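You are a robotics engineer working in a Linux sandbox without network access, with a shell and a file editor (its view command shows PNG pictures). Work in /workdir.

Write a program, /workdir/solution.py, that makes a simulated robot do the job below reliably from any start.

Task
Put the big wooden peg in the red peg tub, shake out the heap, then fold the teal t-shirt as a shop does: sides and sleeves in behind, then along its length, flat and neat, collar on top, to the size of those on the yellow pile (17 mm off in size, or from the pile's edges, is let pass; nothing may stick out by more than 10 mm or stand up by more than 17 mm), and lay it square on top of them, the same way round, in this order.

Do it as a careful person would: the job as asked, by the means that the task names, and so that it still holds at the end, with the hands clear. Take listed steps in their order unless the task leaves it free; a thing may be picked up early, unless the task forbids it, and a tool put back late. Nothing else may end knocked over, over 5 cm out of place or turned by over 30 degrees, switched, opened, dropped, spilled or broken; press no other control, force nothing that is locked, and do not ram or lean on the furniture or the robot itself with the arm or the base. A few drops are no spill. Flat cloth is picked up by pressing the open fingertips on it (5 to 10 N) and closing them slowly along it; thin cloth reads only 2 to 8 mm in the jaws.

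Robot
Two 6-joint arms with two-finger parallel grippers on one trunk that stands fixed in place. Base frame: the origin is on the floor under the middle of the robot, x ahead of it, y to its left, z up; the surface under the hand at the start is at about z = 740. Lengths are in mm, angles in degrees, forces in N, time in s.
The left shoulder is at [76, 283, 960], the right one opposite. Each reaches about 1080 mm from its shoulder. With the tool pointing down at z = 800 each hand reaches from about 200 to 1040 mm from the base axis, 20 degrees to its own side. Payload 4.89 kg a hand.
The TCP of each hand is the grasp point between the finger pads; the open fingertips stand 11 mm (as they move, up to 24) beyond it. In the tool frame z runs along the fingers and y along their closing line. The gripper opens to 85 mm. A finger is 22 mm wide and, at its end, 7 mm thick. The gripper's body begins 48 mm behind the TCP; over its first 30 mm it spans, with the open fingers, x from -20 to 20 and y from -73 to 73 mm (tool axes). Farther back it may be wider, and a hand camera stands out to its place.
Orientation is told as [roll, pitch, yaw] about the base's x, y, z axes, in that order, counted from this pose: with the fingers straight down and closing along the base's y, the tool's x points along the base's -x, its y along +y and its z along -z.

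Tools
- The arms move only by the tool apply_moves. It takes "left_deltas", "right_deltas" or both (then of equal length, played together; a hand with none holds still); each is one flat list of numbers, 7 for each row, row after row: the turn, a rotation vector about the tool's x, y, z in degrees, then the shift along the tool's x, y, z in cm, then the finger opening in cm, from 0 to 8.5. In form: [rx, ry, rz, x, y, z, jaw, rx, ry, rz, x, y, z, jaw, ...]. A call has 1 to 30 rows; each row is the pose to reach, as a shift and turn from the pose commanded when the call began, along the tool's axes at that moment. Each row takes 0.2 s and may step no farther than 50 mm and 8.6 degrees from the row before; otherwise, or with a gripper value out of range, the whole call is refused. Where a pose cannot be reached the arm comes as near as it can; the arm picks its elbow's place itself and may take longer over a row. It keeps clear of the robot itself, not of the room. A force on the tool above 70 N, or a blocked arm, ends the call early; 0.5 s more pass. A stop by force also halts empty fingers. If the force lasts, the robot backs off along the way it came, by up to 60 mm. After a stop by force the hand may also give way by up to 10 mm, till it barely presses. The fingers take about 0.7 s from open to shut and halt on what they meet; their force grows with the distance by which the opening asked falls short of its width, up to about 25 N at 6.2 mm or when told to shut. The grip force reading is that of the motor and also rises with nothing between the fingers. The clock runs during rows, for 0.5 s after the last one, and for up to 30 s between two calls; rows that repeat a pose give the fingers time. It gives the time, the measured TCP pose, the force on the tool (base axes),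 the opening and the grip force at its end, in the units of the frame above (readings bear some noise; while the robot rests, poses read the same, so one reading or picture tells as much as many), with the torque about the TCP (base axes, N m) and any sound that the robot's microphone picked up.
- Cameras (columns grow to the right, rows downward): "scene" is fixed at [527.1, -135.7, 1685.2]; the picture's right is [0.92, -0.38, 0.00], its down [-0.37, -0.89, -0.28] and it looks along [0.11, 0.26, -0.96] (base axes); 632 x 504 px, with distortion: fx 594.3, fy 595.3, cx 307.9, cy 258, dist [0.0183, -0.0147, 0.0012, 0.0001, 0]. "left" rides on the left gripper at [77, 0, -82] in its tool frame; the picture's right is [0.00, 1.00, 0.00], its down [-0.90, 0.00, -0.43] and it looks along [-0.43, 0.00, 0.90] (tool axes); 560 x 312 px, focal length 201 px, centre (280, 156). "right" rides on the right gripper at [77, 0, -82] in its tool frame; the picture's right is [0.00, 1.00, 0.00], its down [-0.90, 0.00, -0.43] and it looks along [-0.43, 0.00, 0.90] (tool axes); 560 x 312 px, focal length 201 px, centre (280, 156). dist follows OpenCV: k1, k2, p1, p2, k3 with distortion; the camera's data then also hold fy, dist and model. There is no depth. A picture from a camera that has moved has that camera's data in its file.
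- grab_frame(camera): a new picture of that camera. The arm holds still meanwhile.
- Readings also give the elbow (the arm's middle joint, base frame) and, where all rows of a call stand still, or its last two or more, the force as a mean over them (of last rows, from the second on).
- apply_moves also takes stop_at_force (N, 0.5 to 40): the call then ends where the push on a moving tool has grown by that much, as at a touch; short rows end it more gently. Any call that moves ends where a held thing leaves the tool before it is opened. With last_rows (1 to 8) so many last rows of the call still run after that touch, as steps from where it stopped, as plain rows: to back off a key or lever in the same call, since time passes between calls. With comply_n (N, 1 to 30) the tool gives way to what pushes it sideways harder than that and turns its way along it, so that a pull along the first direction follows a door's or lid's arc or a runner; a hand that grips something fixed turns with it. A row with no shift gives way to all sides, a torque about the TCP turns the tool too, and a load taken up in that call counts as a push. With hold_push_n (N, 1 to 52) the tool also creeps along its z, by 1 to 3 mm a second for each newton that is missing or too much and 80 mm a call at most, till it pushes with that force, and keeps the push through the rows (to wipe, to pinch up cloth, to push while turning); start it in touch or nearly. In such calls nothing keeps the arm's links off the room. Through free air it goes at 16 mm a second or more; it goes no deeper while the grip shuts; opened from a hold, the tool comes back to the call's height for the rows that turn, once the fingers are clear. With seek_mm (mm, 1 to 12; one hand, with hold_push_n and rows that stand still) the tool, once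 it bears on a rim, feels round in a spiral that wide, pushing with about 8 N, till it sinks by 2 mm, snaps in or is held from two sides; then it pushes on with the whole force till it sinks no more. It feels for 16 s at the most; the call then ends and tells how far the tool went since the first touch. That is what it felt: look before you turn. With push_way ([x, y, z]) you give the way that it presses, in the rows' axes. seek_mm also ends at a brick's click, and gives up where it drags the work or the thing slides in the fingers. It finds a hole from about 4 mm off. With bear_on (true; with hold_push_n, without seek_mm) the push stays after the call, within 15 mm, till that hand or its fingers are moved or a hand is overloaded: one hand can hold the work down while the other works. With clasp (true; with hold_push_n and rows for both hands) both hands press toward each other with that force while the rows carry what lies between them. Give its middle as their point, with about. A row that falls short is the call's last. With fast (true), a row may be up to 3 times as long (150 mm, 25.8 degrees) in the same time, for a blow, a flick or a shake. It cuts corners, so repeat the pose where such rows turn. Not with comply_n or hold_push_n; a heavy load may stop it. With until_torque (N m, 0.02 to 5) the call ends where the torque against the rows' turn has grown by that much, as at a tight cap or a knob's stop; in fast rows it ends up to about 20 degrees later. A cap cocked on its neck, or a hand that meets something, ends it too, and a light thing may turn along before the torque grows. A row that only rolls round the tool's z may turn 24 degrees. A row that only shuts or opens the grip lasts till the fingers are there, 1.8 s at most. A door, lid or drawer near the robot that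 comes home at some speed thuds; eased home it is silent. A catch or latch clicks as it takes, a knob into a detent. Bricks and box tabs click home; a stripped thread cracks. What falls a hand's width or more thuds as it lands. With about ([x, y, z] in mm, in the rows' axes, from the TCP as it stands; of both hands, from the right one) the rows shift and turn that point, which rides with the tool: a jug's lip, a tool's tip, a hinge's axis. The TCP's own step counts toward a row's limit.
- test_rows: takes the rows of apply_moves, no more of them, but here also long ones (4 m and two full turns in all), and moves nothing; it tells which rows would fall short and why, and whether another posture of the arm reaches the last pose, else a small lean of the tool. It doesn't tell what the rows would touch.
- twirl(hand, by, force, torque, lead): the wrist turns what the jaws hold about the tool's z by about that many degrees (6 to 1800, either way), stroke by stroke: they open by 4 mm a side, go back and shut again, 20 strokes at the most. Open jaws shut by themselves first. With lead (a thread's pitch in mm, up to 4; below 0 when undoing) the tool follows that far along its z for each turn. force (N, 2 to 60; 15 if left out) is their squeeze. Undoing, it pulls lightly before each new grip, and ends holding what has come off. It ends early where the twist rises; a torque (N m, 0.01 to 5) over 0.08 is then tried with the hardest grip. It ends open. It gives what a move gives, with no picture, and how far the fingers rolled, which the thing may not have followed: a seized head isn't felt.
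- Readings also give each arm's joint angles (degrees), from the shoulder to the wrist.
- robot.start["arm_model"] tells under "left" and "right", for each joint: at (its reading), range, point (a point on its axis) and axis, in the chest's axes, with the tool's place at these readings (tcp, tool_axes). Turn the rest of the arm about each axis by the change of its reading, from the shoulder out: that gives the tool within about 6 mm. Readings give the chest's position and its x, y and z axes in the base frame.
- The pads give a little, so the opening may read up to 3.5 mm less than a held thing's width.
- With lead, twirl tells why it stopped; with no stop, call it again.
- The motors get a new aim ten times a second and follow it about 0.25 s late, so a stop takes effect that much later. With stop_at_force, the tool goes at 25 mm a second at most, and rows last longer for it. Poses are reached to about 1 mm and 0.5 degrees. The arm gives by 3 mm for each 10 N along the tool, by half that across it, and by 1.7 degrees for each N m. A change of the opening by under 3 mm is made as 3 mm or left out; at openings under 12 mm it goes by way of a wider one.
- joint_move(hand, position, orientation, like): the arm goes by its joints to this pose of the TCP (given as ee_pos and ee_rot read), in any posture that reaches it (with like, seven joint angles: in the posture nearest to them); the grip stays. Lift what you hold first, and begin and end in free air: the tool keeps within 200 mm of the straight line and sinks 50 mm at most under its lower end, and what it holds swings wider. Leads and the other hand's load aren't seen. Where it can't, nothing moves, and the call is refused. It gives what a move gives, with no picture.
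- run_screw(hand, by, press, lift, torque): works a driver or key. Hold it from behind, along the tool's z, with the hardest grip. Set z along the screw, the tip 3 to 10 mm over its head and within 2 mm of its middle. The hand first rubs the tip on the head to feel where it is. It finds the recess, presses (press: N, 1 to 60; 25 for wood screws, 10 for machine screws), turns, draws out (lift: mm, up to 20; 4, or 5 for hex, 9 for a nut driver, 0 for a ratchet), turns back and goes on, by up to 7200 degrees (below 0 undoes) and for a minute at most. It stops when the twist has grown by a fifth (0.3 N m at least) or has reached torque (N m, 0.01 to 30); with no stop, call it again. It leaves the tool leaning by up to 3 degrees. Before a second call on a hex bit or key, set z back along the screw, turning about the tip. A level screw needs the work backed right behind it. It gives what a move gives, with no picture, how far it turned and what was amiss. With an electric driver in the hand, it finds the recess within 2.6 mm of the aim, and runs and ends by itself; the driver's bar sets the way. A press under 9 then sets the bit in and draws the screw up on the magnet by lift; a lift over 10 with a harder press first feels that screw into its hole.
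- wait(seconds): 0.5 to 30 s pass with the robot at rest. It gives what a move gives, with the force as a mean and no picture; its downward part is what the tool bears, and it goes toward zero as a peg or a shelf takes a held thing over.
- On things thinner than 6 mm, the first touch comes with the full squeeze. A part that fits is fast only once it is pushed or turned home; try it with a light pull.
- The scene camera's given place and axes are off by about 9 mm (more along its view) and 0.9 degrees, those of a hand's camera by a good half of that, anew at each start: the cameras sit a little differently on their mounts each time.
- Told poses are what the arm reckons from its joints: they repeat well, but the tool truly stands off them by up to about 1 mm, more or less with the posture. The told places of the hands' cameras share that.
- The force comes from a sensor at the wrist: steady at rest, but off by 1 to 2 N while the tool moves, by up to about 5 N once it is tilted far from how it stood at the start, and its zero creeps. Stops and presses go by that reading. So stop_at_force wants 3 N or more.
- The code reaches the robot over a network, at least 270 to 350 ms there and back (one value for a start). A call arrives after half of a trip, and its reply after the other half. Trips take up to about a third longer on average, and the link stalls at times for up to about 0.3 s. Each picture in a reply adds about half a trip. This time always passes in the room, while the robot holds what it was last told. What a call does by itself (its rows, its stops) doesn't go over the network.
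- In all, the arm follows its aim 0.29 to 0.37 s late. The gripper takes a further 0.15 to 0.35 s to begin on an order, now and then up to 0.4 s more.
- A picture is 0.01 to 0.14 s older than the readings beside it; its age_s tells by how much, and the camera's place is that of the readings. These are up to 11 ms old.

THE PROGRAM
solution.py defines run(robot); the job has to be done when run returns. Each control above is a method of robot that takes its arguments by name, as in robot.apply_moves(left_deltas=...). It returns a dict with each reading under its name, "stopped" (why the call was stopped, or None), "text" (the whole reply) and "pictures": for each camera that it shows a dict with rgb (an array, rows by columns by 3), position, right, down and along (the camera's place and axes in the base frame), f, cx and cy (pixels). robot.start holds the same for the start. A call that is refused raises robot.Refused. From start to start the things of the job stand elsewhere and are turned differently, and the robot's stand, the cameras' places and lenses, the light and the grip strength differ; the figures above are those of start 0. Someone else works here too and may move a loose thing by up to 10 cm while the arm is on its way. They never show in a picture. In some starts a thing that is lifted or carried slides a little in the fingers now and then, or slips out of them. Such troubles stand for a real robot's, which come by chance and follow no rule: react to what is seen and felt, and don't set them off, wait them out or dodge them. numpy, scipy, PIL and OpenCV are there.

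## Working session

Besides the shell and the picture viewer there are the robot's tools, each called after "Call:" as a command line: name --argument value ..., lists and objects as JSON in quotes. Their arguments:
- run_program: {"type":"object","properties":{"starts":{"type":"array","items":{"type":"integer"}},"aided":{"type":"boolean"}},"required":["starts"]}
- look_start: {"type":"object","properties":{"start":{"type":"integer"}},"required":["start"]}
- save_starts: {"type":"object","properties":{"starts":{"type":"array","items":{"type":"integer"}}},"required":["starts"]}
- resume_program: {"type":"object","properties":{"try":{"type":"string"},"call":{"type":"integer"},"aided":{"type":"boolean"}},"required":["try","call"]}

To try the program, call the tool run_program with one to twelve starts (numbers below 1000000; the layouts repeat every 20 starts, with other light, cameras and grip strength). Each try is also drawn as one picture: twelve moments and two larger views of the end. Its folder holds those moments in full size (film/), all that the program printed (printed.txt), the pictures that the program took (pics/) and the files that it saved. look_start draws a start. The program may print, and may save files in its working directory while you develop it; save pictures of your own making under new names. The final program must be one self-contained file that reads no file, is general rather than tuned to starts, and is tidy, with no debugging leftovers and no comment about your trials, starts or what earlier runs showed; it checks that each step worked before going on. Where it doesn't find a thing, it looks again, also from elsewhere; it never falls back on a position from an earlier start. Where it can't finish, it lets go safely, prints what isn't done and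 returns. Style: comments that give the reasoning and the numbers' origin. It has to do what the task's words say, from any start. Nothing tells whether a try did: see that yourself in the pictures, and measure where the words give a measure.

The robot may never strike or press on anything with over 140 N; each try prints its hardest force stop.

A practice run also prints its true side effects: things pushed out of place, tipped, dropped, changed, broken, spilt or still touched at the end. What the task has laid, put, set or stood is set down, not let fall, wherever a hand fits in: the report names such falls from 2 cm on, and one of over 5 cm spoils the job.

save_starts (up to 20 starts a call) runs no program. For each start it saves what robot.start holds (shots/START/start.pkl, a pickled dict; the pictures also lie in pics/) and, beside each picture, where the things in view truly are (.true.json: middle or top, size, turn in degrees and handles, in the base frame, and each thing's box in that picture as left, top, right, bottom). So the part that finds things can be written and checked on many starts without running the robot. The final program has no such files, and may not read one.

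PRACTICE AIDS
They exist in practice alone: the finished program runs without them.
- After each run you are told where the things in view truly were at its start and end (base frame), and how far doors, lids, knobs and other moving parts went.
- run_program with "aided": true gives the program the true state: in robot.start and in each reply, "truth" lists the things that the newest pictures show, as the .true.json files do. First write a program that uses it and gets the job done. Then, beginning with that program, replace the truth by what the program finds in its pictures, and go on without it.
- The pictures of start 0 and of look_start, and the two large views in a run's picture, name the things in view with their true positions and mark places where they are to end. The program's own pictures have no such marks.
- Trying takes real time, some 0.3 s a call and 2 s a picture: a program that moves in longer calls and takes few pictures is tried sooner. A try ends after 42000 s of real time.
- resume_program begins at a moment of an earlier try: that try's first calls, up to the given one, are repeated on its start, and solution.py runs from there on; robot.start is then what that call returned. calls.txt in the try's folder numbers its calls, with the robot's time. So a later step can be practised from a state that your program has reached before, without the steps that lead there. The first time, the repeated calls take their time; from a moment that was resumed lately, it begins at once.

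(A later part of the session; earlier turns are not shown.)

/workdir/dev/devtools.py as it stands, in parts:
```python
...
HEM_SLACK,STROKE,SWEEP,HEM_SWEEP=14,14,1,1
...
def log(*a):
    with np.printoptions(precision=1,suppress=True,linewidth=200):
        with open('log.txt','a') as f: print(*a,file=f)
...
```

View /workdir/v/a.png

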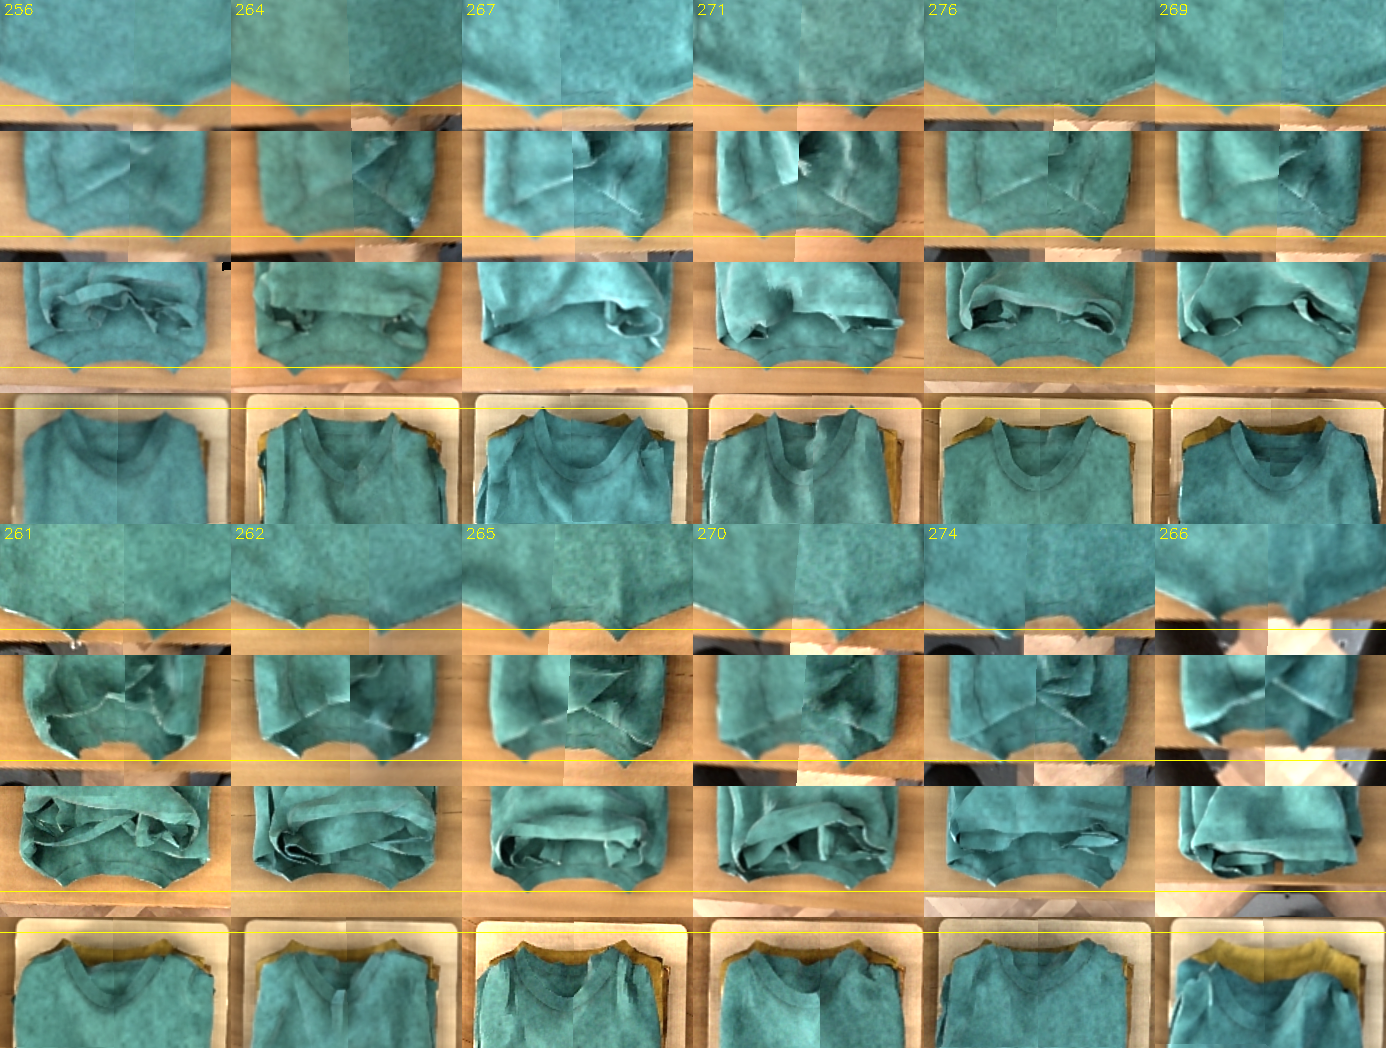

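```bash
cd /workdir; cat > dev/sf.py <<'EOF'
# sf.py PRE..: commanded and resulting half widths of the side folds
import sys,glob,re,numpy as np
for run in sorted(sum([glob.glob(f'/workdir/runs/{p}_start*') for p in sys.argv[1:]],[])):
    t=open(run+'/log.txt').read(); L=t.split('\n'); F=[l for l in L if l.startswith('fold side')][:2]
    if len(F)<2 or '== across' not in t: continue
    i=[k for k,l in enumerate(L) if l.startswith('== across')][0]
    P=[l for l in L[:i] if l.startswith('profile')]; g=lambda l:[np.array(eval(x)) for x in re.findall(r'\[[\d, -]+\]',l)[-2:]]
    r1=g(P[0])[1]; l2,r2=g(P[-1]); h=[int(l.split()[4]) for l in F]; pick=lambda a:[int(a[1:3].mean()),int(a[5:7].mean()),int(a[-3:-1].mean())]
    print(run[-3:],re.findall(r'SWEEP,HEM_SWEEP,STROKE (\d)',t),'cost',[int(float(l.split()[3])) for l in F],'half',h,'r1',pick(r1-h[0]),'r2',pick(r2-h[0]),'l2',pick(l2-h[1]),'W',pick(l2+r2),len(P))
EOF
python3 dev/sf.py 018 019 020 | tr -d ","
```

```text
220 [] cost [3674 1894] half [90 100] r1 [-18 -14 -9] r2 [-18 -12 -5] l2 [3 1 1] W [175 179 185] 2
221 [] cost [191 1664] half [90 86] r1 [0 4 9] r2 [3 9 15] l2 [-2 -9 -17] W [177 176 174] 2
224 [] cost [1081 4089] half [91 95] r1 [-6 -3 -3] r2 [-7 -3 -2] l2 [5 2 -2] W [184 185 182] 2
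226 [] cost [2 18] half [89 91] r1 [-3 -3 -7] r2 [1 2 -2] l2 [-5 -5 -4] W [176 177 173] 2
228 [] cost [458 1241] half [90 93] r1 [-4 -3 -2] r2 [-3 -2 -1] l2 [7 1 -3] W [186 182 178] 2
230 [] cost [5 1459] half [91 89] r1 [1 2 1] r2 [2 4 3] l2 [-8 -6 -4] W [174 177 178] 2
231 [] cost [2586 2758] half [90 98] r1 [-11 -9 -9] r2 [-9 -8 -9] l2 [0 2 4] W [178 181 183] 2
232 [] cost [1459 19] half [90 98] r1 [-11 -6 -1] r2 [-10 -6 -1] l2 [0 1 6] W [178 183 192] 2
235 [] cost [786 893] half [92 102] r1 [-11 -12 -12] r2 [-10 -11 -10] l2 [-6 -2 -1] W [177 180 182] 2
237 [] cost [321 420] half [90 90] r1 [-1 -1 -1] r2 [-1 1 1] l2 [-1 -2 0] W [178 179 180] 2
238 [] cost [71 1603] half [89 84] r1 [3 6 7] r2 [10 14 15] l2 [-7 -6 -5] W [176 181 183] 2
239 [] cost [1191 2359] half [90 91] r1 [-4 0 2] r2 [-4 0 2] l2 [-3 -3 -3] W [173 178 180] 2
241 [] cost [697 1400] half [92 94] r1 [-4 -2 -3] r2 [-3 -1 -2] l2 [6 3 7] W [189 188 191] 2
242 [] cost [3 84] half [92 89] r1 [0 1 -3] r2 [3 4 1] l2 [-1 0 1] W [183 186 183] 2
243 [] cost [422 258] half [93 100] r1 [-8 -6 -5] r2 [-6 -3 -2] l2 [-1 -2 -6] W [185 187 184] 2
244 [] cost [1056 1168] half [91 100] r1 [-11 -9 -8] r2 [-11 -8 -7] l2 [-4 -3 1] W [175 179 185] 2
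245 [] cost [538 3098] half [92 96] r1 [-6 -3 -1] r2 [-7 -3 -1] l2 [-2 0 4] W [178 184 191] 2
247 [] cost [681 744] half [91 96] r1 [-6 -6 -9] r2 [-5 -6 -7] l2 [1 1 -2] W [183 182 177] 2
249 [] cost [1938 273] half [91 101] r1 [-12 -11 -10] r2 [-11 -8 -7] l2 [1 2 5] W [182 186 190] 2
250 [] cost [45 1459] half [92 89] r1 [1 3 2] r2 [2 5 4] l2 [-7 -6 0] W [176 180 184] 2
251 [] cost [2836 1118] half [92 97] r1 [-7 -6 -2] r2 [-6 -7 -6] l2 [0 -3 -3] W [182 179 179] 2
253 [] cost [0 405] half [92 89] r1 [4 2 -1] r2 [11 6 0] l2 [-6 0 3] W [185 188 184] 2
254 [] cost [2998 81] half [91 98] r1 [-10 -3 3] r2 [-10 -3 3] l2 [0 1 5] W [178 187 197] 2
256 [] cost [248 400] half [91 97] r1 [-8 -7 -3] r2 [-6 -5 -1] l2 [0 0 -2] W [182 182 184] 2
261 ['0'] cost [162 1633] half [93 94] r1 [-4 -2 -6] r2 [-3 0 -3] l2 [-3 -7 -10] W [180 179 174] 2
262 ['1'] cost [11 401] half [92 86] r1 [2 6 1] r2 [2 6 2] l2 [1 0 3] W [181 184 183] 2
264 ['1'] cost [888 2853] half [93 100] r1 [-10 -6 2] r2 [-8 -5 4] l2 [-8 -3 0] W [176 185 197] 2
265 ['0'] cost [917 1934] half [91 91] r1 [-1 -2 -2] r2 [-1 0 -1] l2 [-6 -2 -2] W [175 179 179] 2
266 ['1'] cost [2 0] half [92 84] r1 [5 6 -2] r2 [9 9 2] l2 [-9 -7 2] W [176 177 180] 2
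267 ['1'] cost [684 1044] half [92 98] r1 [-8 -6 -6] r2 [-8 -6 -5] l2 [2 1 3] W [183 185 188] 2
269 ['0'] cost [799 404] half [92 96] r1 [-8 -1 0] r2 [-5 2 3] l2 [1 0 1] W [184 190 192] 2
270 ['1'] cost [0 275] half [92 88] r1 [3 2 0] r2 [8 6 4] l2 [-9 -8 -3] W [179 178 181] 2
271 ['1'] cost [2541 2661] half [92 100] r1 [-10 -9 -7] r2 [-8 -7 -5] l2 [-2 -1 4] W [182 183 191] 2
274 ['1'] cost [845 259] half [91 95] r1 [-5 -1 3] r2 [-5 0 4] l2 [0 1 0] W [180 186 190] 2
276 ['1'] cost [220 162] half [93 97] r1 [-7 -5 -7] r2 [-6 -3 -5] l2 [0 -4 -5] W [184 182 179] 2
```

```bash
cd /workdir && wc -l dev/*.py solution.py && cat dev/build.sh && cat dev/core.py
```

```text
    22 dev/a.py
     6 dev/asheet.py
   107 dev/base.py
   137 dev/camera.py
   121 dev/cloth.py
    18 dev/col.py
   315 dev/core.py
    64 dev/devtools.py
   123 dev/dry.py
    15 dev/dry5.py
    17 dev/dry6.py
    27 dev/e1.py
    51 dev/e2.py
    54 dev/e3.py
   136 dev/e5.py
   166 dev/e6.py
    34 dev/e7.py
    34 dev/fake.py
   157 dev/find.py
    31 dev/hm.py
    13 dev/hp.py
    25 dev/hs.py
   769 dev/job.py
     3 dev/known.py
    16 dev/last.py
    52 dev/lib0.py
    19 dev/maps.py
    22 dev/montage.py
    31 dev/off.py
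    15 dev/pk.py
    10 dev/seq.py
     9 dev/sf.py
     3 dev/sheet.py
    17 dev/sl.py
    13 dev/t_bias.py
     9 dev/t_cal.py
    21 dev/t_cloth.py
    10 dev/t_col.py
    25 dev/t_find.py
    14 dev/t_heap.py
    17 dev/t_ik.py
    11 dev/t_peg.py
    32 dev/t_plan.py
    15 dev/t_reach.py
    20 dev/t_room.py
     7 dev/t_st.py
    16 dev/t_sun.py
    22 dev/t_tub.py
    13 dev/t_two.py
    18 dev/tr.py
     7 dev/variant.py
  1570 solution.py
  4479 total
#!/bin/bash
cd /workdir; cat dev/core.py dev/camera.py dev/find.py dev/cloth.py dev/job.py dev/devtools.py dev/variant.py > solution.py
import math
from dataclasses import dataclass, field, replace
from functools import cached_property
from itertools import combinations, product

import cv2
import numpy as np
from scipy import ndimage, optimize
from scipy.spatial.transform import Rotation

HANDS = ("left", "right")
SIDE = {"left": 1.0, "right": -1.0}          # sign of y on each hand's own side
OTHER = {"left": "right", "right": "left"}


class Failed(Exception):
    """A step that cannot be finished."""


class Mishap(Failed):
    """The shirt did not do as meant; it can be spread out and folded anew."""


# ---------------------------------------------------------------- geometry

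def vec(*values):
    return np.array(values, float)


def unit(v):
    return np.asarray(v, float) / max(np.linalg.norm(v), 1e-9)


def heading(degrees):
    return vec(math.cos(math.radians(degrees)), math.sin(math.radians(degrees)))


def bearing(v):
    return math.degrees(math.atan2(v[1], v[0]))


def cross(a, b):
    return vec(a[1] * b[2] - a[2] * b[1], a[2] * b[0] - a[0] * b[2], a[0] * b[1] - a[1] * b[0])


def left_of(v):
    return vec(-v[1], v[0])


def wrap(angle, period=360.0):
    return (angle + period / 2) % period - period / 2


def at(xy, z):
    return vec(xy[0], xy[1], z)


# ---------------------------------------------------------------- the arms

FINGERS_DOWN = np.diag([-1.0, 1.0, -1.0])    # tool axes at roll = pitch = yaw = 0
TIP = 24.0                                   # shut fingertips beyond the TCP


@dataclass(frozen=True)
class Pose:
    """A hand's pose, told by the place of its shut fingertips.

    yaw is not wrapped, so that the wrist turns the way that is meant. lean is
    the level direction in which the fingers point, its length in degrees.
    """
    tip: np.ndarray
    yaw: float = 0.0
    lean: np.ndarray = field(default_factory=lambda: np.zeros(2))
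    jaw: float = 85.0

    @cached_property
    def axes(self):
        tilt = cv2.Rodrigues(np.radians([self.lean[1], -self.lean[0], 0.0]))[0]
        return tilt @ cv2.Rodrigues(np.radians([0.0, 0.0, self.yaw]))[0] @ FINGERS_DOWN

    @property
    def tcp(self):
        return self.tip - TIP * self.axes[:, 2]

    def but(self, **changes):
        return replace(self, **changes)

    def shifted(self, *shift):
        return self.but(tip=self.tip + vec(*shift))

    def toward(self, goal, t):
        return Pose(self.tip + t * (goal.tip - self.tip), self.yaw + t * (goal.yaw - self.yaw),
                    self.lean + t * (goal.lean - self.lean), goal.jaw)


# Link lengths, read off robot.start["arm_model"].
SHOULDER = vec(60.0, 420.0, 960.0)           # the left arm's; the right one mirrors it
UPPER_ARM, FOREARM, WRIST_OFFSET, WRIST_LINK, WRIST_TO_TCP = 425.0, 392.0, 134.0, 100.0, 242.0
STRETCH = UPPER_ARM + FOREARM - 8.0          # a fully stretched elbow is slow and inexact
FOLDED = 230.0                               # nearer than this, the wrist is over the trunk
MOST_LEAN = 55.0                             # beyond this the gripper's body comes down to the fingertips' level
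ARM_GAP = 58.0                               # the robot stops arms that are 45 mm apart by this model


def arm_links(hand, pose):
    """The arm as capsules (end, end, radius), or None if it cannot take the pose."""
    mirror = vec(1.0, SIDE[hand], 1.0)
    axes = pose.axes * mirror[:, None]
    tcp, along = pose.tcp * mirror, axes[:, 2]
    wrist3 = tcp - WRIST_TO_TCP * along
    out = (wrist3 - SHOULDER)[:2]
    if np.linalg.norm(out) < 2 * WRIST_OFFSET:
        return None
    forward = at(heading(bearing(out) + math.degrees(math.asin(WRIST_OFFSET / np.linalg.norm(out)))), 0)
    across = at(left_of(forward), 0)
    link = unit(cross(along, across))
    wrist2 = wrist3 - WRIST_LINK * link
    wrist1 = wrist2 + WRIST_OFFSET * across
    span = np.linalg.norm(wrist1 - SHOULDER)
    last_joint = math.degrees(math.atan2(-axes[:, 0] @ cross(link, along), -axes[:, 0] @ link))
    last_joint = SIDE[hand] * pose.yaw + wrap(last_joint - SIDE[hand] * pose.yaw)
    if not FOLDED < span <= STRETCH or abs(last_joint) > 168:
        return None
    line = (wrist1 - SHOULDER) / span
    foot = (span ** 2 + UPPER_ARM ** 2 - FOREARM ** 2) / (2 * span)
    elbow = SHOULDER + foot * line + math.sqrt(UPPER_ARM ** 2 - foot ** 2) * cross(line, across)
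    camera = tcp + axes @ vec(77, 0, -82)
    capsules = [(SHOULDER - WRIST_OFFSET * across, elbow - WRIST_OFFSET * across, 58),
                (elbow, wrist1, 45), (wrist1 + 15 * across, wrist2, 45),
                (wrist2 - 15 * link, wrist3, 45), (wrist3 - 15 * along, tcp - 100 * along, 45),
                (tcp - 60 * along - 45 * axes[:, 1], tcp - 60 * along + 45 * axes[:, 1], 24),
                (tcp - 95 * along, camera, 24)]
    capsules += [(tcp - 40 * along + finger, tcp + 10 * along + finger, 14)
                 for finger in (axes[:, 1] * (pose.jaw / 2 + 6) * side for side in (1, -1))]
    return [(a * mirror, b * mirror, radius) for a, b, radius in capsules]


def arm_clearance(poses):
    """The gap between the two arms; far below zero if one cannot take its pose."""
    balls = []
    for hand in HANDS:
        links = arm_links(hand, poses[hand])
        if links is None:
            return -1000.0
        balls.append(np.array([[*(a + t * (b - a)), radius] for a, b, radius in links
                               for t in np.linspace(0, 1, 2 + int(np.linalg.norm(b - a) / 30))]))
    left, right = balls
    gaps = np.linalg.norm(left[:, None, :3] - right[None, :, :3], axis=2) - left[:, 3:] - right[:, 3]
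    return float(gaps.min())


def within_reach(hand, pose):
    """The pose, leaning as little more as is needed to reach it; as it is if no lean helps."""
    outward = pose.tip[:2] - SHOULDER[:2] * vec(1, SIDE[hand])
    way = unit(outward) * (1 if np.linalg.norm(outward) > 600 else -1)       # away from the shoulder if far, else toward it
    for extra in range(0, 72):
        leaning = pose.but(lean=pose.lean + extra * way)
        if arm_links(hand, leaning):
            return leaning
    return pose


def keep_apart(poses, last=None):
    """Both hands' poses, with their leans changed as little as keeps the arms apart and in reach.

    Along a path the search starts from the last poses' leans, so that the arms stay on their sides of each other.
    """
    def cost(trial):
        return (sum(np.sum((pose.lean - poses[hand].lean) ** 2) + 40 * max(np.linalg.norm(pose.lean) - MOST_LEAN, 0) ** 2
                    for hand, pose in trial.items()) + 300 * max(ARM_GAP + 2 - arm_clearance(trial), 0))

    best = {hand: within_reach(hand, poses[hand].but(lean=(last or poses)[hand].lean)) for hand in HANDS}
    least = cost(best)
    for step in (8, 3):
        while least > 0:
            trials = [{**best, hand: best[hand].but(lean=best[hand].lean + step * heading(way))}
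                      for hand in HANDS for way in range(0, 360, 45)]
            costs = [cost(trial) for trial in trials]
            if min(costs) >= least:
                break
            best, least = trials[np.argmin(costs)], min(costs)
    return best


def path_apart(legs, start):
    """Legs for both hands, each changed by keep_apart."""
    path = [start]
    for leg in legs:
        path.append(keep_apart(leg, path[-1]))
    return path[1:]


def wrist_yaw(yaw, near, turn=0.0, most=135.0):
    """Of the yaws that give the same closing line, the one nearest to near that the wrist can take and turn on from."""
    yaws = wrap(yaw, 180) + vec(-180, 0, 180)
    return float(min(yaws, key=lambda y: abs(y - near) + 20 * max(0, abs(y) - most, abs(y + turn) - most)))


def hand_points(pose):
    """Corners of the fingers, the gripper's body and the camera, the fingertips' four first."""
    finger = pose.jaw / 2
    sections = ((4, 11, finger + 7), (20, 11, finger + 10), (38, 13, finger + 16), (55, 15, finger + 30), (72, 20, 70))
    corners = [(x * a, y * b, -back) for back, x, y in sections for a in (1, -1) for b in (1, -1)]
    corners += [(97, y, -back) for y in (-22, 22) for back in (90, 120)]
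    return pose.tip + np.array(corners) @ pose.axes.T


class Arms:
    """Moves the hands through poses in the base frame."""

    def __init__(self, robot):
        self.robot, self.reply, self.pose = robot, robot.start, {}
        for hand in HANDS:
            self.pose[hand] = self.measured(hand, Pose(np.zeros(3)))

    def measured(self, hand, like):
        turn = Rotation.from_euler("xyz", self.reply[hand + "_ee_rot"], degrees=True)
        along = turn.apply([0.0, 0.0, -1.0])
        lean = unit(along[:2]) * math.degrees(math.acos(np.clip(-along[2], -1, 1)))
        spin = Rotation.from_rotvec([-lean[1], lean[0], 0.0], degrees=True) * turn
        yaw = like.yaw + wrap(spin.as_rotvec(degrees=True)[2] - like.yaw)
        return Pose(vec(*self.reply[hand + "_ee_pos"]) + TIP * along, yaw, lean, like.jaw)

    def force(self, hand):
        return vec(*self.reply[hand + "_wrist_force"])

    def gap(self, hand):
        return self.reply[hand + "_finger_gap"]

    def play(self, rows, **options):
        """Plays one pose a row for each hand; tells whether the rows ran to their end."""
        count = max(len(path) for path in rows.values())
        for first in range(0, count, 30):
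            deltas, last = {}, {}
            for hand, path in rows.items():
                axes, origin, numbers = self.pose[hand].axes, self.pose[hand].tcp, []
                for k in range(first, min(count, first + 30)):
                    last[hand] = pose = path[min(k, len(path) - 1)]
                    numbers += [*Rotation.from_matrix(axes.T @ pose.axes).as_rotvec(degrees=True),
                                *(axes.T @ (pose.tcp - origin) / 10), pose.jaw / 10]
                deltas[hand + "_deltas"] = [float(x) for x in numbers]
            self.reply = self.robot.apply_moves(**deltas, **options)
            arrived = not self.reply["stopped"]
            for hand, goal in last.items():
                arrived &= self.note_pose(hand, goal, free=not options.keys() & {"hold_push_n", "stop_at_force"})
            if not arrived:
                log("  not arrived:", self.reply["stopped"], [l for l in self.reply["text"].split("\n") if ":" not in l[:45]], {h: (np.round(g.tip), np.round(self.pose[h].tip)) for h, g in last.items()})  # DEV
                return False
        return True

    def note_pose(self, hand, goal, free):
        """Keeps track of the commanded pose, from which the next rows count."""
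        now = self.measured(hand, goal)
        twist = angle_between(now, goal)
        load = np.linalg.norm(self.force(hand))
        if twist < 1.0 + 0.3 * load:
            now = goal.but(tip=now.tip)
        if load > 3:            # the arm gives by 0.3 mm a newton along the tool, by half that across
            along = now.axes[:, 2]
            now = now.but(tip=now.tip - 0.15 * (self.force(hand) + (self.force(hand) @ along) * along))
        self.pose[hand] = now
        return not free or (np.linalg.norm(now.tip - goal.tip) < 12 and twist < 6)

    def rows(self, legs, step=45.0, turn=8.0):
        """Rows through legs (each: hand -> pose) on straight lines, both hands in time."""
        now = {hand: self.pose[hand] for leg in legs for hand in leg}
        rows = {hand: [pose] for hand, pose in now.items()}
        for leg in legs:
            goal = {**now, **{hand: within_reach(hand, pose) for hand, pose in leg.items()}}
            for point in between(now, goal, step, turn):
                point = {hand: within_reach(hand, pose) for hand, pose in point.items()}
                for row in between({hand: path[-1] for hand, path in rows.items()}, point, step + 3, turn + 0.4):
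                    for hand in rows:
                        rows[hand].append(row[hand])
            now = goal
        return {hand: path[1:] for hand, path in rows.items()}

    def move(self, *legs, step=45.0, turn=8.0, **options):
        return self.play(self.rows(legs, step, turn), **options)

    def travel(self, goal, *then):
        """Goes through free air to goal, by a way that keeps the arms apart, and on through further legs."""
        now = dict(self.pose)
        goal = {**now, **{hand: within_reach(hand, pose) for hand, pose in goal.items()}}
        wide = lambda poses: {hand: pose.shifted(-40, SIDE[hand] * 130, 0) for hand, pose in poses.items()}
        enough = min(ARM_GAP, arm_clearance(now), arm_clearance(goal)) - 4
        best = (-np.inf, None)
        over = lambda hand: [{hand: now[hand].shifted(0, SIDE[hand] * 200, 100)}, {OTHER[hand]: goal[OTHER[hand]]},
                             {hand: goal[hand].shifted(0, 0, 100)}, goal]
        for route in ([goal], *([{hand: goal[hand]}, goal] for hand in HANDS), [wide(now), wide(goal), goal], *map(over, HANDS)):
            rows = self.rows(route)
            gap = min(arm_clearance(dict(zip(rows, row))) for row in zip(*rows.values()))
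            best = max(best, (gap, route), key=lambda entry: entry[0])
            if gap >= enough:
                break
        return self.move(*best[1], *then)


def between(start, goal, step, turn):
    """Evenly spaced rows from start to goal, none longer than step (mm) and turn (degrees)."""
    count = 1
    for hand, a in start.items():
        b = goal[hand]
        swing = math.hypot(b.yaw - a.yaw, np.linalg.norm(b.lean - a.lean))
        way = np.linalg.norm(b.tip - a.tip) + TIP * math.radians(np.linalg.norm(b.lean - a.lean))
        count = max(count, math.ceil(way / step), math.ceil(swing / turn))
    while True:
        rows = [{hand: a.toward(goal[hand], k / count) for hand, a in start.items()} for k in range(count + 1)]
        if all(angle_between(a[hand], b[hand]) <= turn for a, b in zip(rows, rows[1:]) for hand in start):
            return rows[1:]
        count += 1


def angle_between(a, b):
    return math.degrees(math.acos(np.clip((np.trace(a.axes.T @ b.axes) - 1) / 2, -1, 1)))
```

```bash
cd /workdir && cat dev/camera.py dev/find.py
```

```text
# ---------------------------------------------------------------- the cameras

CAMERA_ON_TOOL = vec(77.0, 0.0, -82.0)       # from the robot's data sheet
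FREE_ROWS = 178                              # the fingers never reach above this picture row


@dataclass(frozen=True)
class Picture:
    """A hand camera's picture; the rows of axes are its right, down and viewing direction."""
    rgb: np.ndarray
    position: np.ndarray
    axes: np.ndarray
    focal: float
    centre: np.ndarray
    free: np.ndarray                         # where the hand itself is not in the way

    @classmethod
    def of(cls, data, jaw):
        rgb = np.asarray(data["rgb"])
        rows, columns = np.indices(rgb.shape[:2])
        gap = np.abs(columns - data["cx"]) < 0.85 * jaw - 16        # between the open fingers
        free = (rows < FREE_ROWS) | (gap & (rows < 280))
        return cls(rgb, vec(*data["position"]), np.array([data[k] for k in ("right", "down", "along")], float),
                   data["f"], vec(data["cx"], data["cy"]), free.astype(np.uint8))

    def corrected(self, mount):
        """The picture with its camera turned (degrees) and shifted (mm) on its mount."""
        turn = Rotation.from_rotvec(mount[:3], degrees=True).as_matrix()
        return replace(self, position=self.position + mount[3:] @ self.axes, axes=turn @ self.axes)

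    def pixels(self, points):
        seen = (points - self.position) @ self.axes.T
        return self.centre + self.focal * seen[..., :2] / np.maximum(seen[..., 2:], 1e-3)


@dataclass(frozen=True)
class Grid:
    """A level raster: rows run along axis, columns to its left."""
    middle: np.ndarray
    half: tuple
    z: float
    step: float = 2.0
    axis: np.ndarray = field(default_factory=lambda: vec(1, 0))

    @property
    def shape(self):
        return tuple(2 * int(h / self.step) + 1 for h in self.half)

    def place(self, cells):
        """Base x, y of (row, column) cells."""
        offset = (np.asarray(cells, float) - (vec(*self.shape) - 1) / 2) * self.step
        return self.middle + offset[..., :1] * self.axis + offset[..., 1:] * left_of(self.axis)

    def cell(self, places):
        offset = (np.asarray(places, float) - self.middle) @ np.array([self.axis, left_of(self.axis)]).T
        return offset / self.step + (vec(*self.shape) - 1) / 2

    def view(self, picture):
        """The picture as seen from straight above, and where that is valid."""
        corner, below, beside = (at(p, self.z) for p in self.place([(0, 0), (1, 0), (0, 1)]))
        lens = np.array([[picture.focal, 0, picture.centre[0]], [0, picture.focal, picture.centre[1]], [0, 0, 1]])
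        warp = lens @ picture.axes @ np.array([beside - corner, below - corner, corner - picture.position]).T
        size, (rows, columns) = self.shape[::-1], np.ogrid[:self.shape[0], :self.shape[1]]
        rgb = cv2.warpPerspective(picture.rgb, warp, size, flags=cv2.INTER_LINEAR | cv2.WARP_INVERSE_MAP,
                                  borderMode=cv2.BORDER_REPLICATE)
        free = cv2.warpPerspective(picture.free, warp, size, flags=cv2.INTER_NEAREST | cv2.WARP_INVERSE_MAP)
        ahead = warp[2, 0] * columns + warp[2, 1] * rows + warp[2, 2] > 0
        return rgb.astype(np.float32), (free > 0) & ahead


def blur(image, sigma):
    return cv2.GaussianBlur(np.asarray(image, np.float32), (0, 0), sigma)


def texture(rgb):
    """Local contrast as a grey picture, the same whatever the camera's gain."""
    light = np.log(rgb.sum(axis=2) + 30)
    return np.clip(128 + 400 * (blur(light, 0.8) - blur(light, 6)), 0, 255).astype(np.uint8)


def track(first, second, valid):
    """Cells (row, column) that show the same corner in two top views."""
    valid = cv2.erode(valid.astype(np.uint8), np.ones((17, 17), np.uint8))
    a = cv2.goodFeaturesToTrack(first, 60, 0.03, 9, mask=valid, blockSize=7)
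    if a is None:
        return np.zeros((0, 2)), np.zeros((0, 2))
    b = cv2.calcOpticalFlowPyrLK(first, second, a, None, winSize=(15, 15), maxLevel=2)[0]
    back = cv2.calcOpticalFlowPyrLK(second, first, b, None, winSize=(15, 15), maxLevel=2)[0]
    a, b, back = a[:, 0], b[:, 0], back[:, 0]
    patch = lambda image, p: cv2.getRectSubPix(image, (15, 15), (float(p[0]), float(p[1])))
    good = [np.linalg.norm(p - r) < 0.4 and
            cv2.matchTemplate(patch(first, p), patch(second, q), cv2.TM_CCOEFF_NORMED)[0, 0] > 0.85
            for p, q, r in zip(a, b, back)]
    return a[good, ::-1], b[good, ::-1]


def calibrate(shots, table):
    """Each hand camera's turn and shift on its mount, from (hand, picture) pairs.

    Corners are matched in top views of the table and of the floor. The true
    mounts make the two sight lines of each corner meet, and those of floor
    corners meet at z = 0.
    """
    matches = []
    for grid in (Grid(vec(700, 0), (400, 700), table + 8), Grid(vec(100, 0), (700, 1200), 0.0, 5.0)):
        views = [(texture(rgb), valid) for rgb, valid in (grid.view(picture) for _, picture in shots)]
        for i, j in combinations(range(len(shots)), 2):
            for cells in zip(*track(views[i][0], views[j][0], views[i][1] & views[j][1])):
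                rays = [shots[k][1].axes @ unit(at(p, grid.z) - shots[k][1].position)
                        for k, p in zip((i, j), grid.place(cells))]
                matches.append(((i, j), rays, grid.z == 0))
    if len(matches) < 50:
        return {hand: np.zeros(6) for hand in HANDS}
    index, rays, on_floor = (np.array(column) for column in zip(*matches))
    typical = np.tile([0.3] * 3 + [3.0] * 3, 2)         # data sheet: 0.5 degrees and 5 mm in all

    def misses(mounts):
        pictures = [picture.corrected(mounts.reshape(2, 6)[HANDS.index(hand)]) for hand, picture in shots]
        origin = np.array([p.position for p in pictures])[index]
        way = np.einsum("nki,nkij->nkj", rays, np.array([p.axes for p in pictures])[index])
        base = origin[:, 1] - origin[:, 0]
        normal = np.cross(way[:, 0] + way[:, 1], base)
        normal /= np.linalg.norm(normal, axis=1, keepdims=True)
        skew = np.sum((way[:, 0] - way[:, 1]) * normal, axis=1)
        foot = (origin - way * origin[..., 2:] / way[..., 2:])[on_floor]
        apart = np.sum((foot[:, 0] - foot[:, 1]) * np.cross(normal[on_floor], [0, 0, 1]), axis=1)
        angles = np.r_[skew, apart / np.linalg.norm(foot - origin[on_floor], axis=2).mean(axis=1)]
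        return np.r_[angles * shots[0][1].focal / 0.3, mounts / typical]      # corners are good to 0.3 px

    mounts = np.zeros(12)
    for scale in (4.0, 1.0):
        mounts = optimize.least_squares(misses, mounts, loss="cauchy", f_scale=scale, x_scale=typical,
                                        max_nfev=15).x
    log("calibrated", len(index), int(on_floor.sum()), np.round(np.median(np.abs(misses(mounts))) * 0.3, 2), np.round(mounts, 2))  # DEV
    return dict(zip(HANDS, mounts.reshape(2, 6)))


# ---------------------------------------------------------------- finding things

def top_view(pictures, grid):
    """A mosaic in which each cell comes from the nearest camera that sees it, and where one does."""
    places = grid.place(np.indices(grid.shape).transpose(1, 2, 0))
    mosaic, nearest = np.zeros((*grid.shape, 3), np.float32), np.full(grid.shape, np.inf)
    for picture in pictures:
        rgb, valid = grid.view(picture)
        offset = places - picture.position[:2]
        distance = offset[..., 0] ** 2 + offset[..., 1] ** 2 + (picture.position[2] - grid.z) ** 2
        better = valid & (distance < nearest)
        if better.any():
            # The cameras' gains differ by up to a factor of two.
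            mosaic[better] = rgb[better] * 110 / max(np.percentile(picture.rgb[:FREE_ROWS:4, ::4, 1], 70), 20)
            nearest[better] = distance[better]
    return mosaic, np.isfinite(nearest)


def tints(rgb):
    """Two colour ratios that hardly change with the light: red over green, and green over red and blue.

    Measured: wood 0.3 and 0.1, teal -0.5 and 0.5, yellow 0.2 and 0.5, red 0.7 and -0.4.
    The tests below split the differences.
    """
    red, green, blue = np.log(blur(rgb, 0.7) + 4).transpose(2, 0, 1)
    return red - green, 2 * green - red - blue


def is_teal(rgb):
    warm, green = tints(rgb)
    return (warm < -0.1) & (green > 0.2)


def is_yellow(rgb):
    warm, green = tints(rgb)
    return (warm > 0) & (green > 0.31)


def is_red(rgb):
    warm, green = tints(rgb)
    return (warm > 0.35) & (green < -0.17)


def is_wood(rgb):
    """Tells wood from the red tub, even where that shines."""
    return tints(rgb)[1] > -0.05


def largest_patch(mask):
    """The largest connected part of a mask, with its holes filled."""
    labels, count = ndimage.label(ndimage.binary_opening(mask))
    if not count:
        return np.zeros_like(mask)
    return ndimage.binary_fill_holes(labels == 1 + np.argmax(np.bincount(labels.ravel())[1:]))


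@dataclass(frozen=True)
class Box:
    """An upright box, or just a frame: u runs along axis, v to its left."""
    centre: np.ndarray
    axis: np.ndarray
    length: float = 0.0
    width: float = 0.0
    top: float = 0.0

    @classmethod
    def around(cls, points, top=0.0):
        centre, (a, b), angle = cv2.minAreaRect(points.astype(np.float32))
        return cls(vec(*centre), heading(angle + (0 if a > b else 90)), max(a, b), min(a, b), top)

    def local(self, points):
        return (np.asarray(points)[..., :2] - self.centre) @ np.array([self.axis, left_of(self.axis)]).T

    def place(self, u, v):
        return self.centre + u * self.axis + v * left_of(self.axis)

    def distance(self, points):
        """How far points (x, y, z) lie outside the box; negative inside."""
        beyond = np.c_[np.abs(self.local(points)) - (self.length / 2, self.width / 2), points[:, 2] - self.top]
        return np.linalg.norm(np.maximum(beyond, 0), axis=1) + np.minimum(beyond.max(axis=1), 0)


def find_box(pictures, grid, colour, least_area):
    """The box round the largest patch of a colour, or None."""
    rgb, seen = top_view(pictures, grid)
    cells = np.argwhere(largest_patch(colour(rgb) & seen))
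    if len(cells) * grid.step ** 2 < least_area:
        return None
    return Box.around(grid.place(cells), grid.z)


def collar_end(pictures, pile):
    """The pile with its axis pointing to the collar, whose ring shows darker than plain cloth."""
    grid = Grid(pile.centre, (pile.length / 2 - 22, pile.width / 4), pile.top, axis=pile.axis)
    light = np.log(top_view(pictures, grid)[0].sum(axis=2) + 30)
    lines = np.abs(blur(light, 1.5) - blur(light, 7))
    third = len(lines) // 3
    return pile if lines[-third:].mean() > lines[:third].mean() else replace(pile, axis=-pile.axis)


PEG_LENGTH, PEG_WIDTH, PEG_HEIGHT = 90.0, 18.0, 16.0


def peg_pattern(angle, step):
    """How a peg looks from above: a light bar, slit open at its tail, in its own shadow."""
    grid = Grid(np.zeros(2), (54, 54), 0.0, step / 3)
    u, v = np.moveaxis(Box(np.zeros(2), heading(angle)).local(grid.place(np.indices(grid.shape).T).transpose(1, 0, 2)), -1, 0)
    bar = (np.abs(u) < PEG_LENGTH / 2) & (np.abs(v) < PEG_WIDTH / 2)
    wood = bar & (np.abs(v) > -0.17 * (u + 3))
    pattern = np.where(wood, 0.4, -blur(bar, 21 / step))
    return blur(pattern, 3)[::3, ::3]


def find_peg(pictures, grid, board):
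    """The best match of a peg as (correlation, box). The board's pale rim looks like one, so it is left out."""
    rgb, seen = top_view(pictures, grid)
    light = np.log(rgb.sum(axis=2) + 30)
    places = grid.place(np.indices(grid.shape).transpose(1, 2, 0))
    plain = seen & ~is_teal(rgb) & (np.abs(board.local(places)) > (board.length / 2, board.width / 2)).any(axis=2)
    smooth = blur(light * plain, 20 / grid.step) / (blur(plain, 20 / grid.step) + 1e-6)
    # The margin lets a peg at the raster's border match; a little grain keeps blank areas from matching.
    margin = int(40 / grid.step)
    light = np.pad(np.clip(np.where(plain, light - smooth, 0), -0.5, 0.5), margin).astype(np.float32)
    light += np.random.default_rng(0).normal(0, 0.03, light.shape).astype(np.float32)
    best = (-1.0, None)
    for angle in range(0, 360, 6):
        pattern = peg_pattern(angle - bearing(grid.axis), grid.step)
        _, score, _, (column, row) = cv2.minMaxLoc(cv2.matchTemplate(light, pattern, cv2.TM_CCOEFF_NORMED))
        if score > best[0]:
            centre = grid.place(vec(row, column) + (len(pattern) - 1) / 2 - margin)
            best = (score, Box(centre, heading(angle), PEG_LENGTH, PEG_WIDTH, grid.z))
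    return best


def find_front_edge(pictures, table):
    """The table's near edge as a frame that points onto the table.

    It is the line with the sharpest change of colour that has plain wood just beyond it.
    """
    best = (-np.inf, None)
    for angle in range(-8, 9, 2):
        grid = Grid(vec(500, 0), (320, 450), table, 3.0, heading(angle))
        total, count = np.zeros(grid.shape[0] - 2), np.zeros(grid.shape[0] - 2)
        for picture in pictures:
            rgb, valid = grid.view(picture)
            logs = np.log(rgb + 10)
            valid = valid[2:] & valid[:-2]
            total += (np.minimum(np.abs(logs[2:] - logs[:-2]).sum(axis=2), 0.5) * valid).sum(axis=1)
            count += valid.sum(axis=1)
        change = total / (count + 50)
        for row in range(len(change) - 12):
            score = change[row] - change[row + 3:row + 12].mean()
            if score > best[0]:
                best = (score, Box(grid.place((row + 1, (grid.shape[1] - 1) / 2)), grid.axis))
    return best[1]
```

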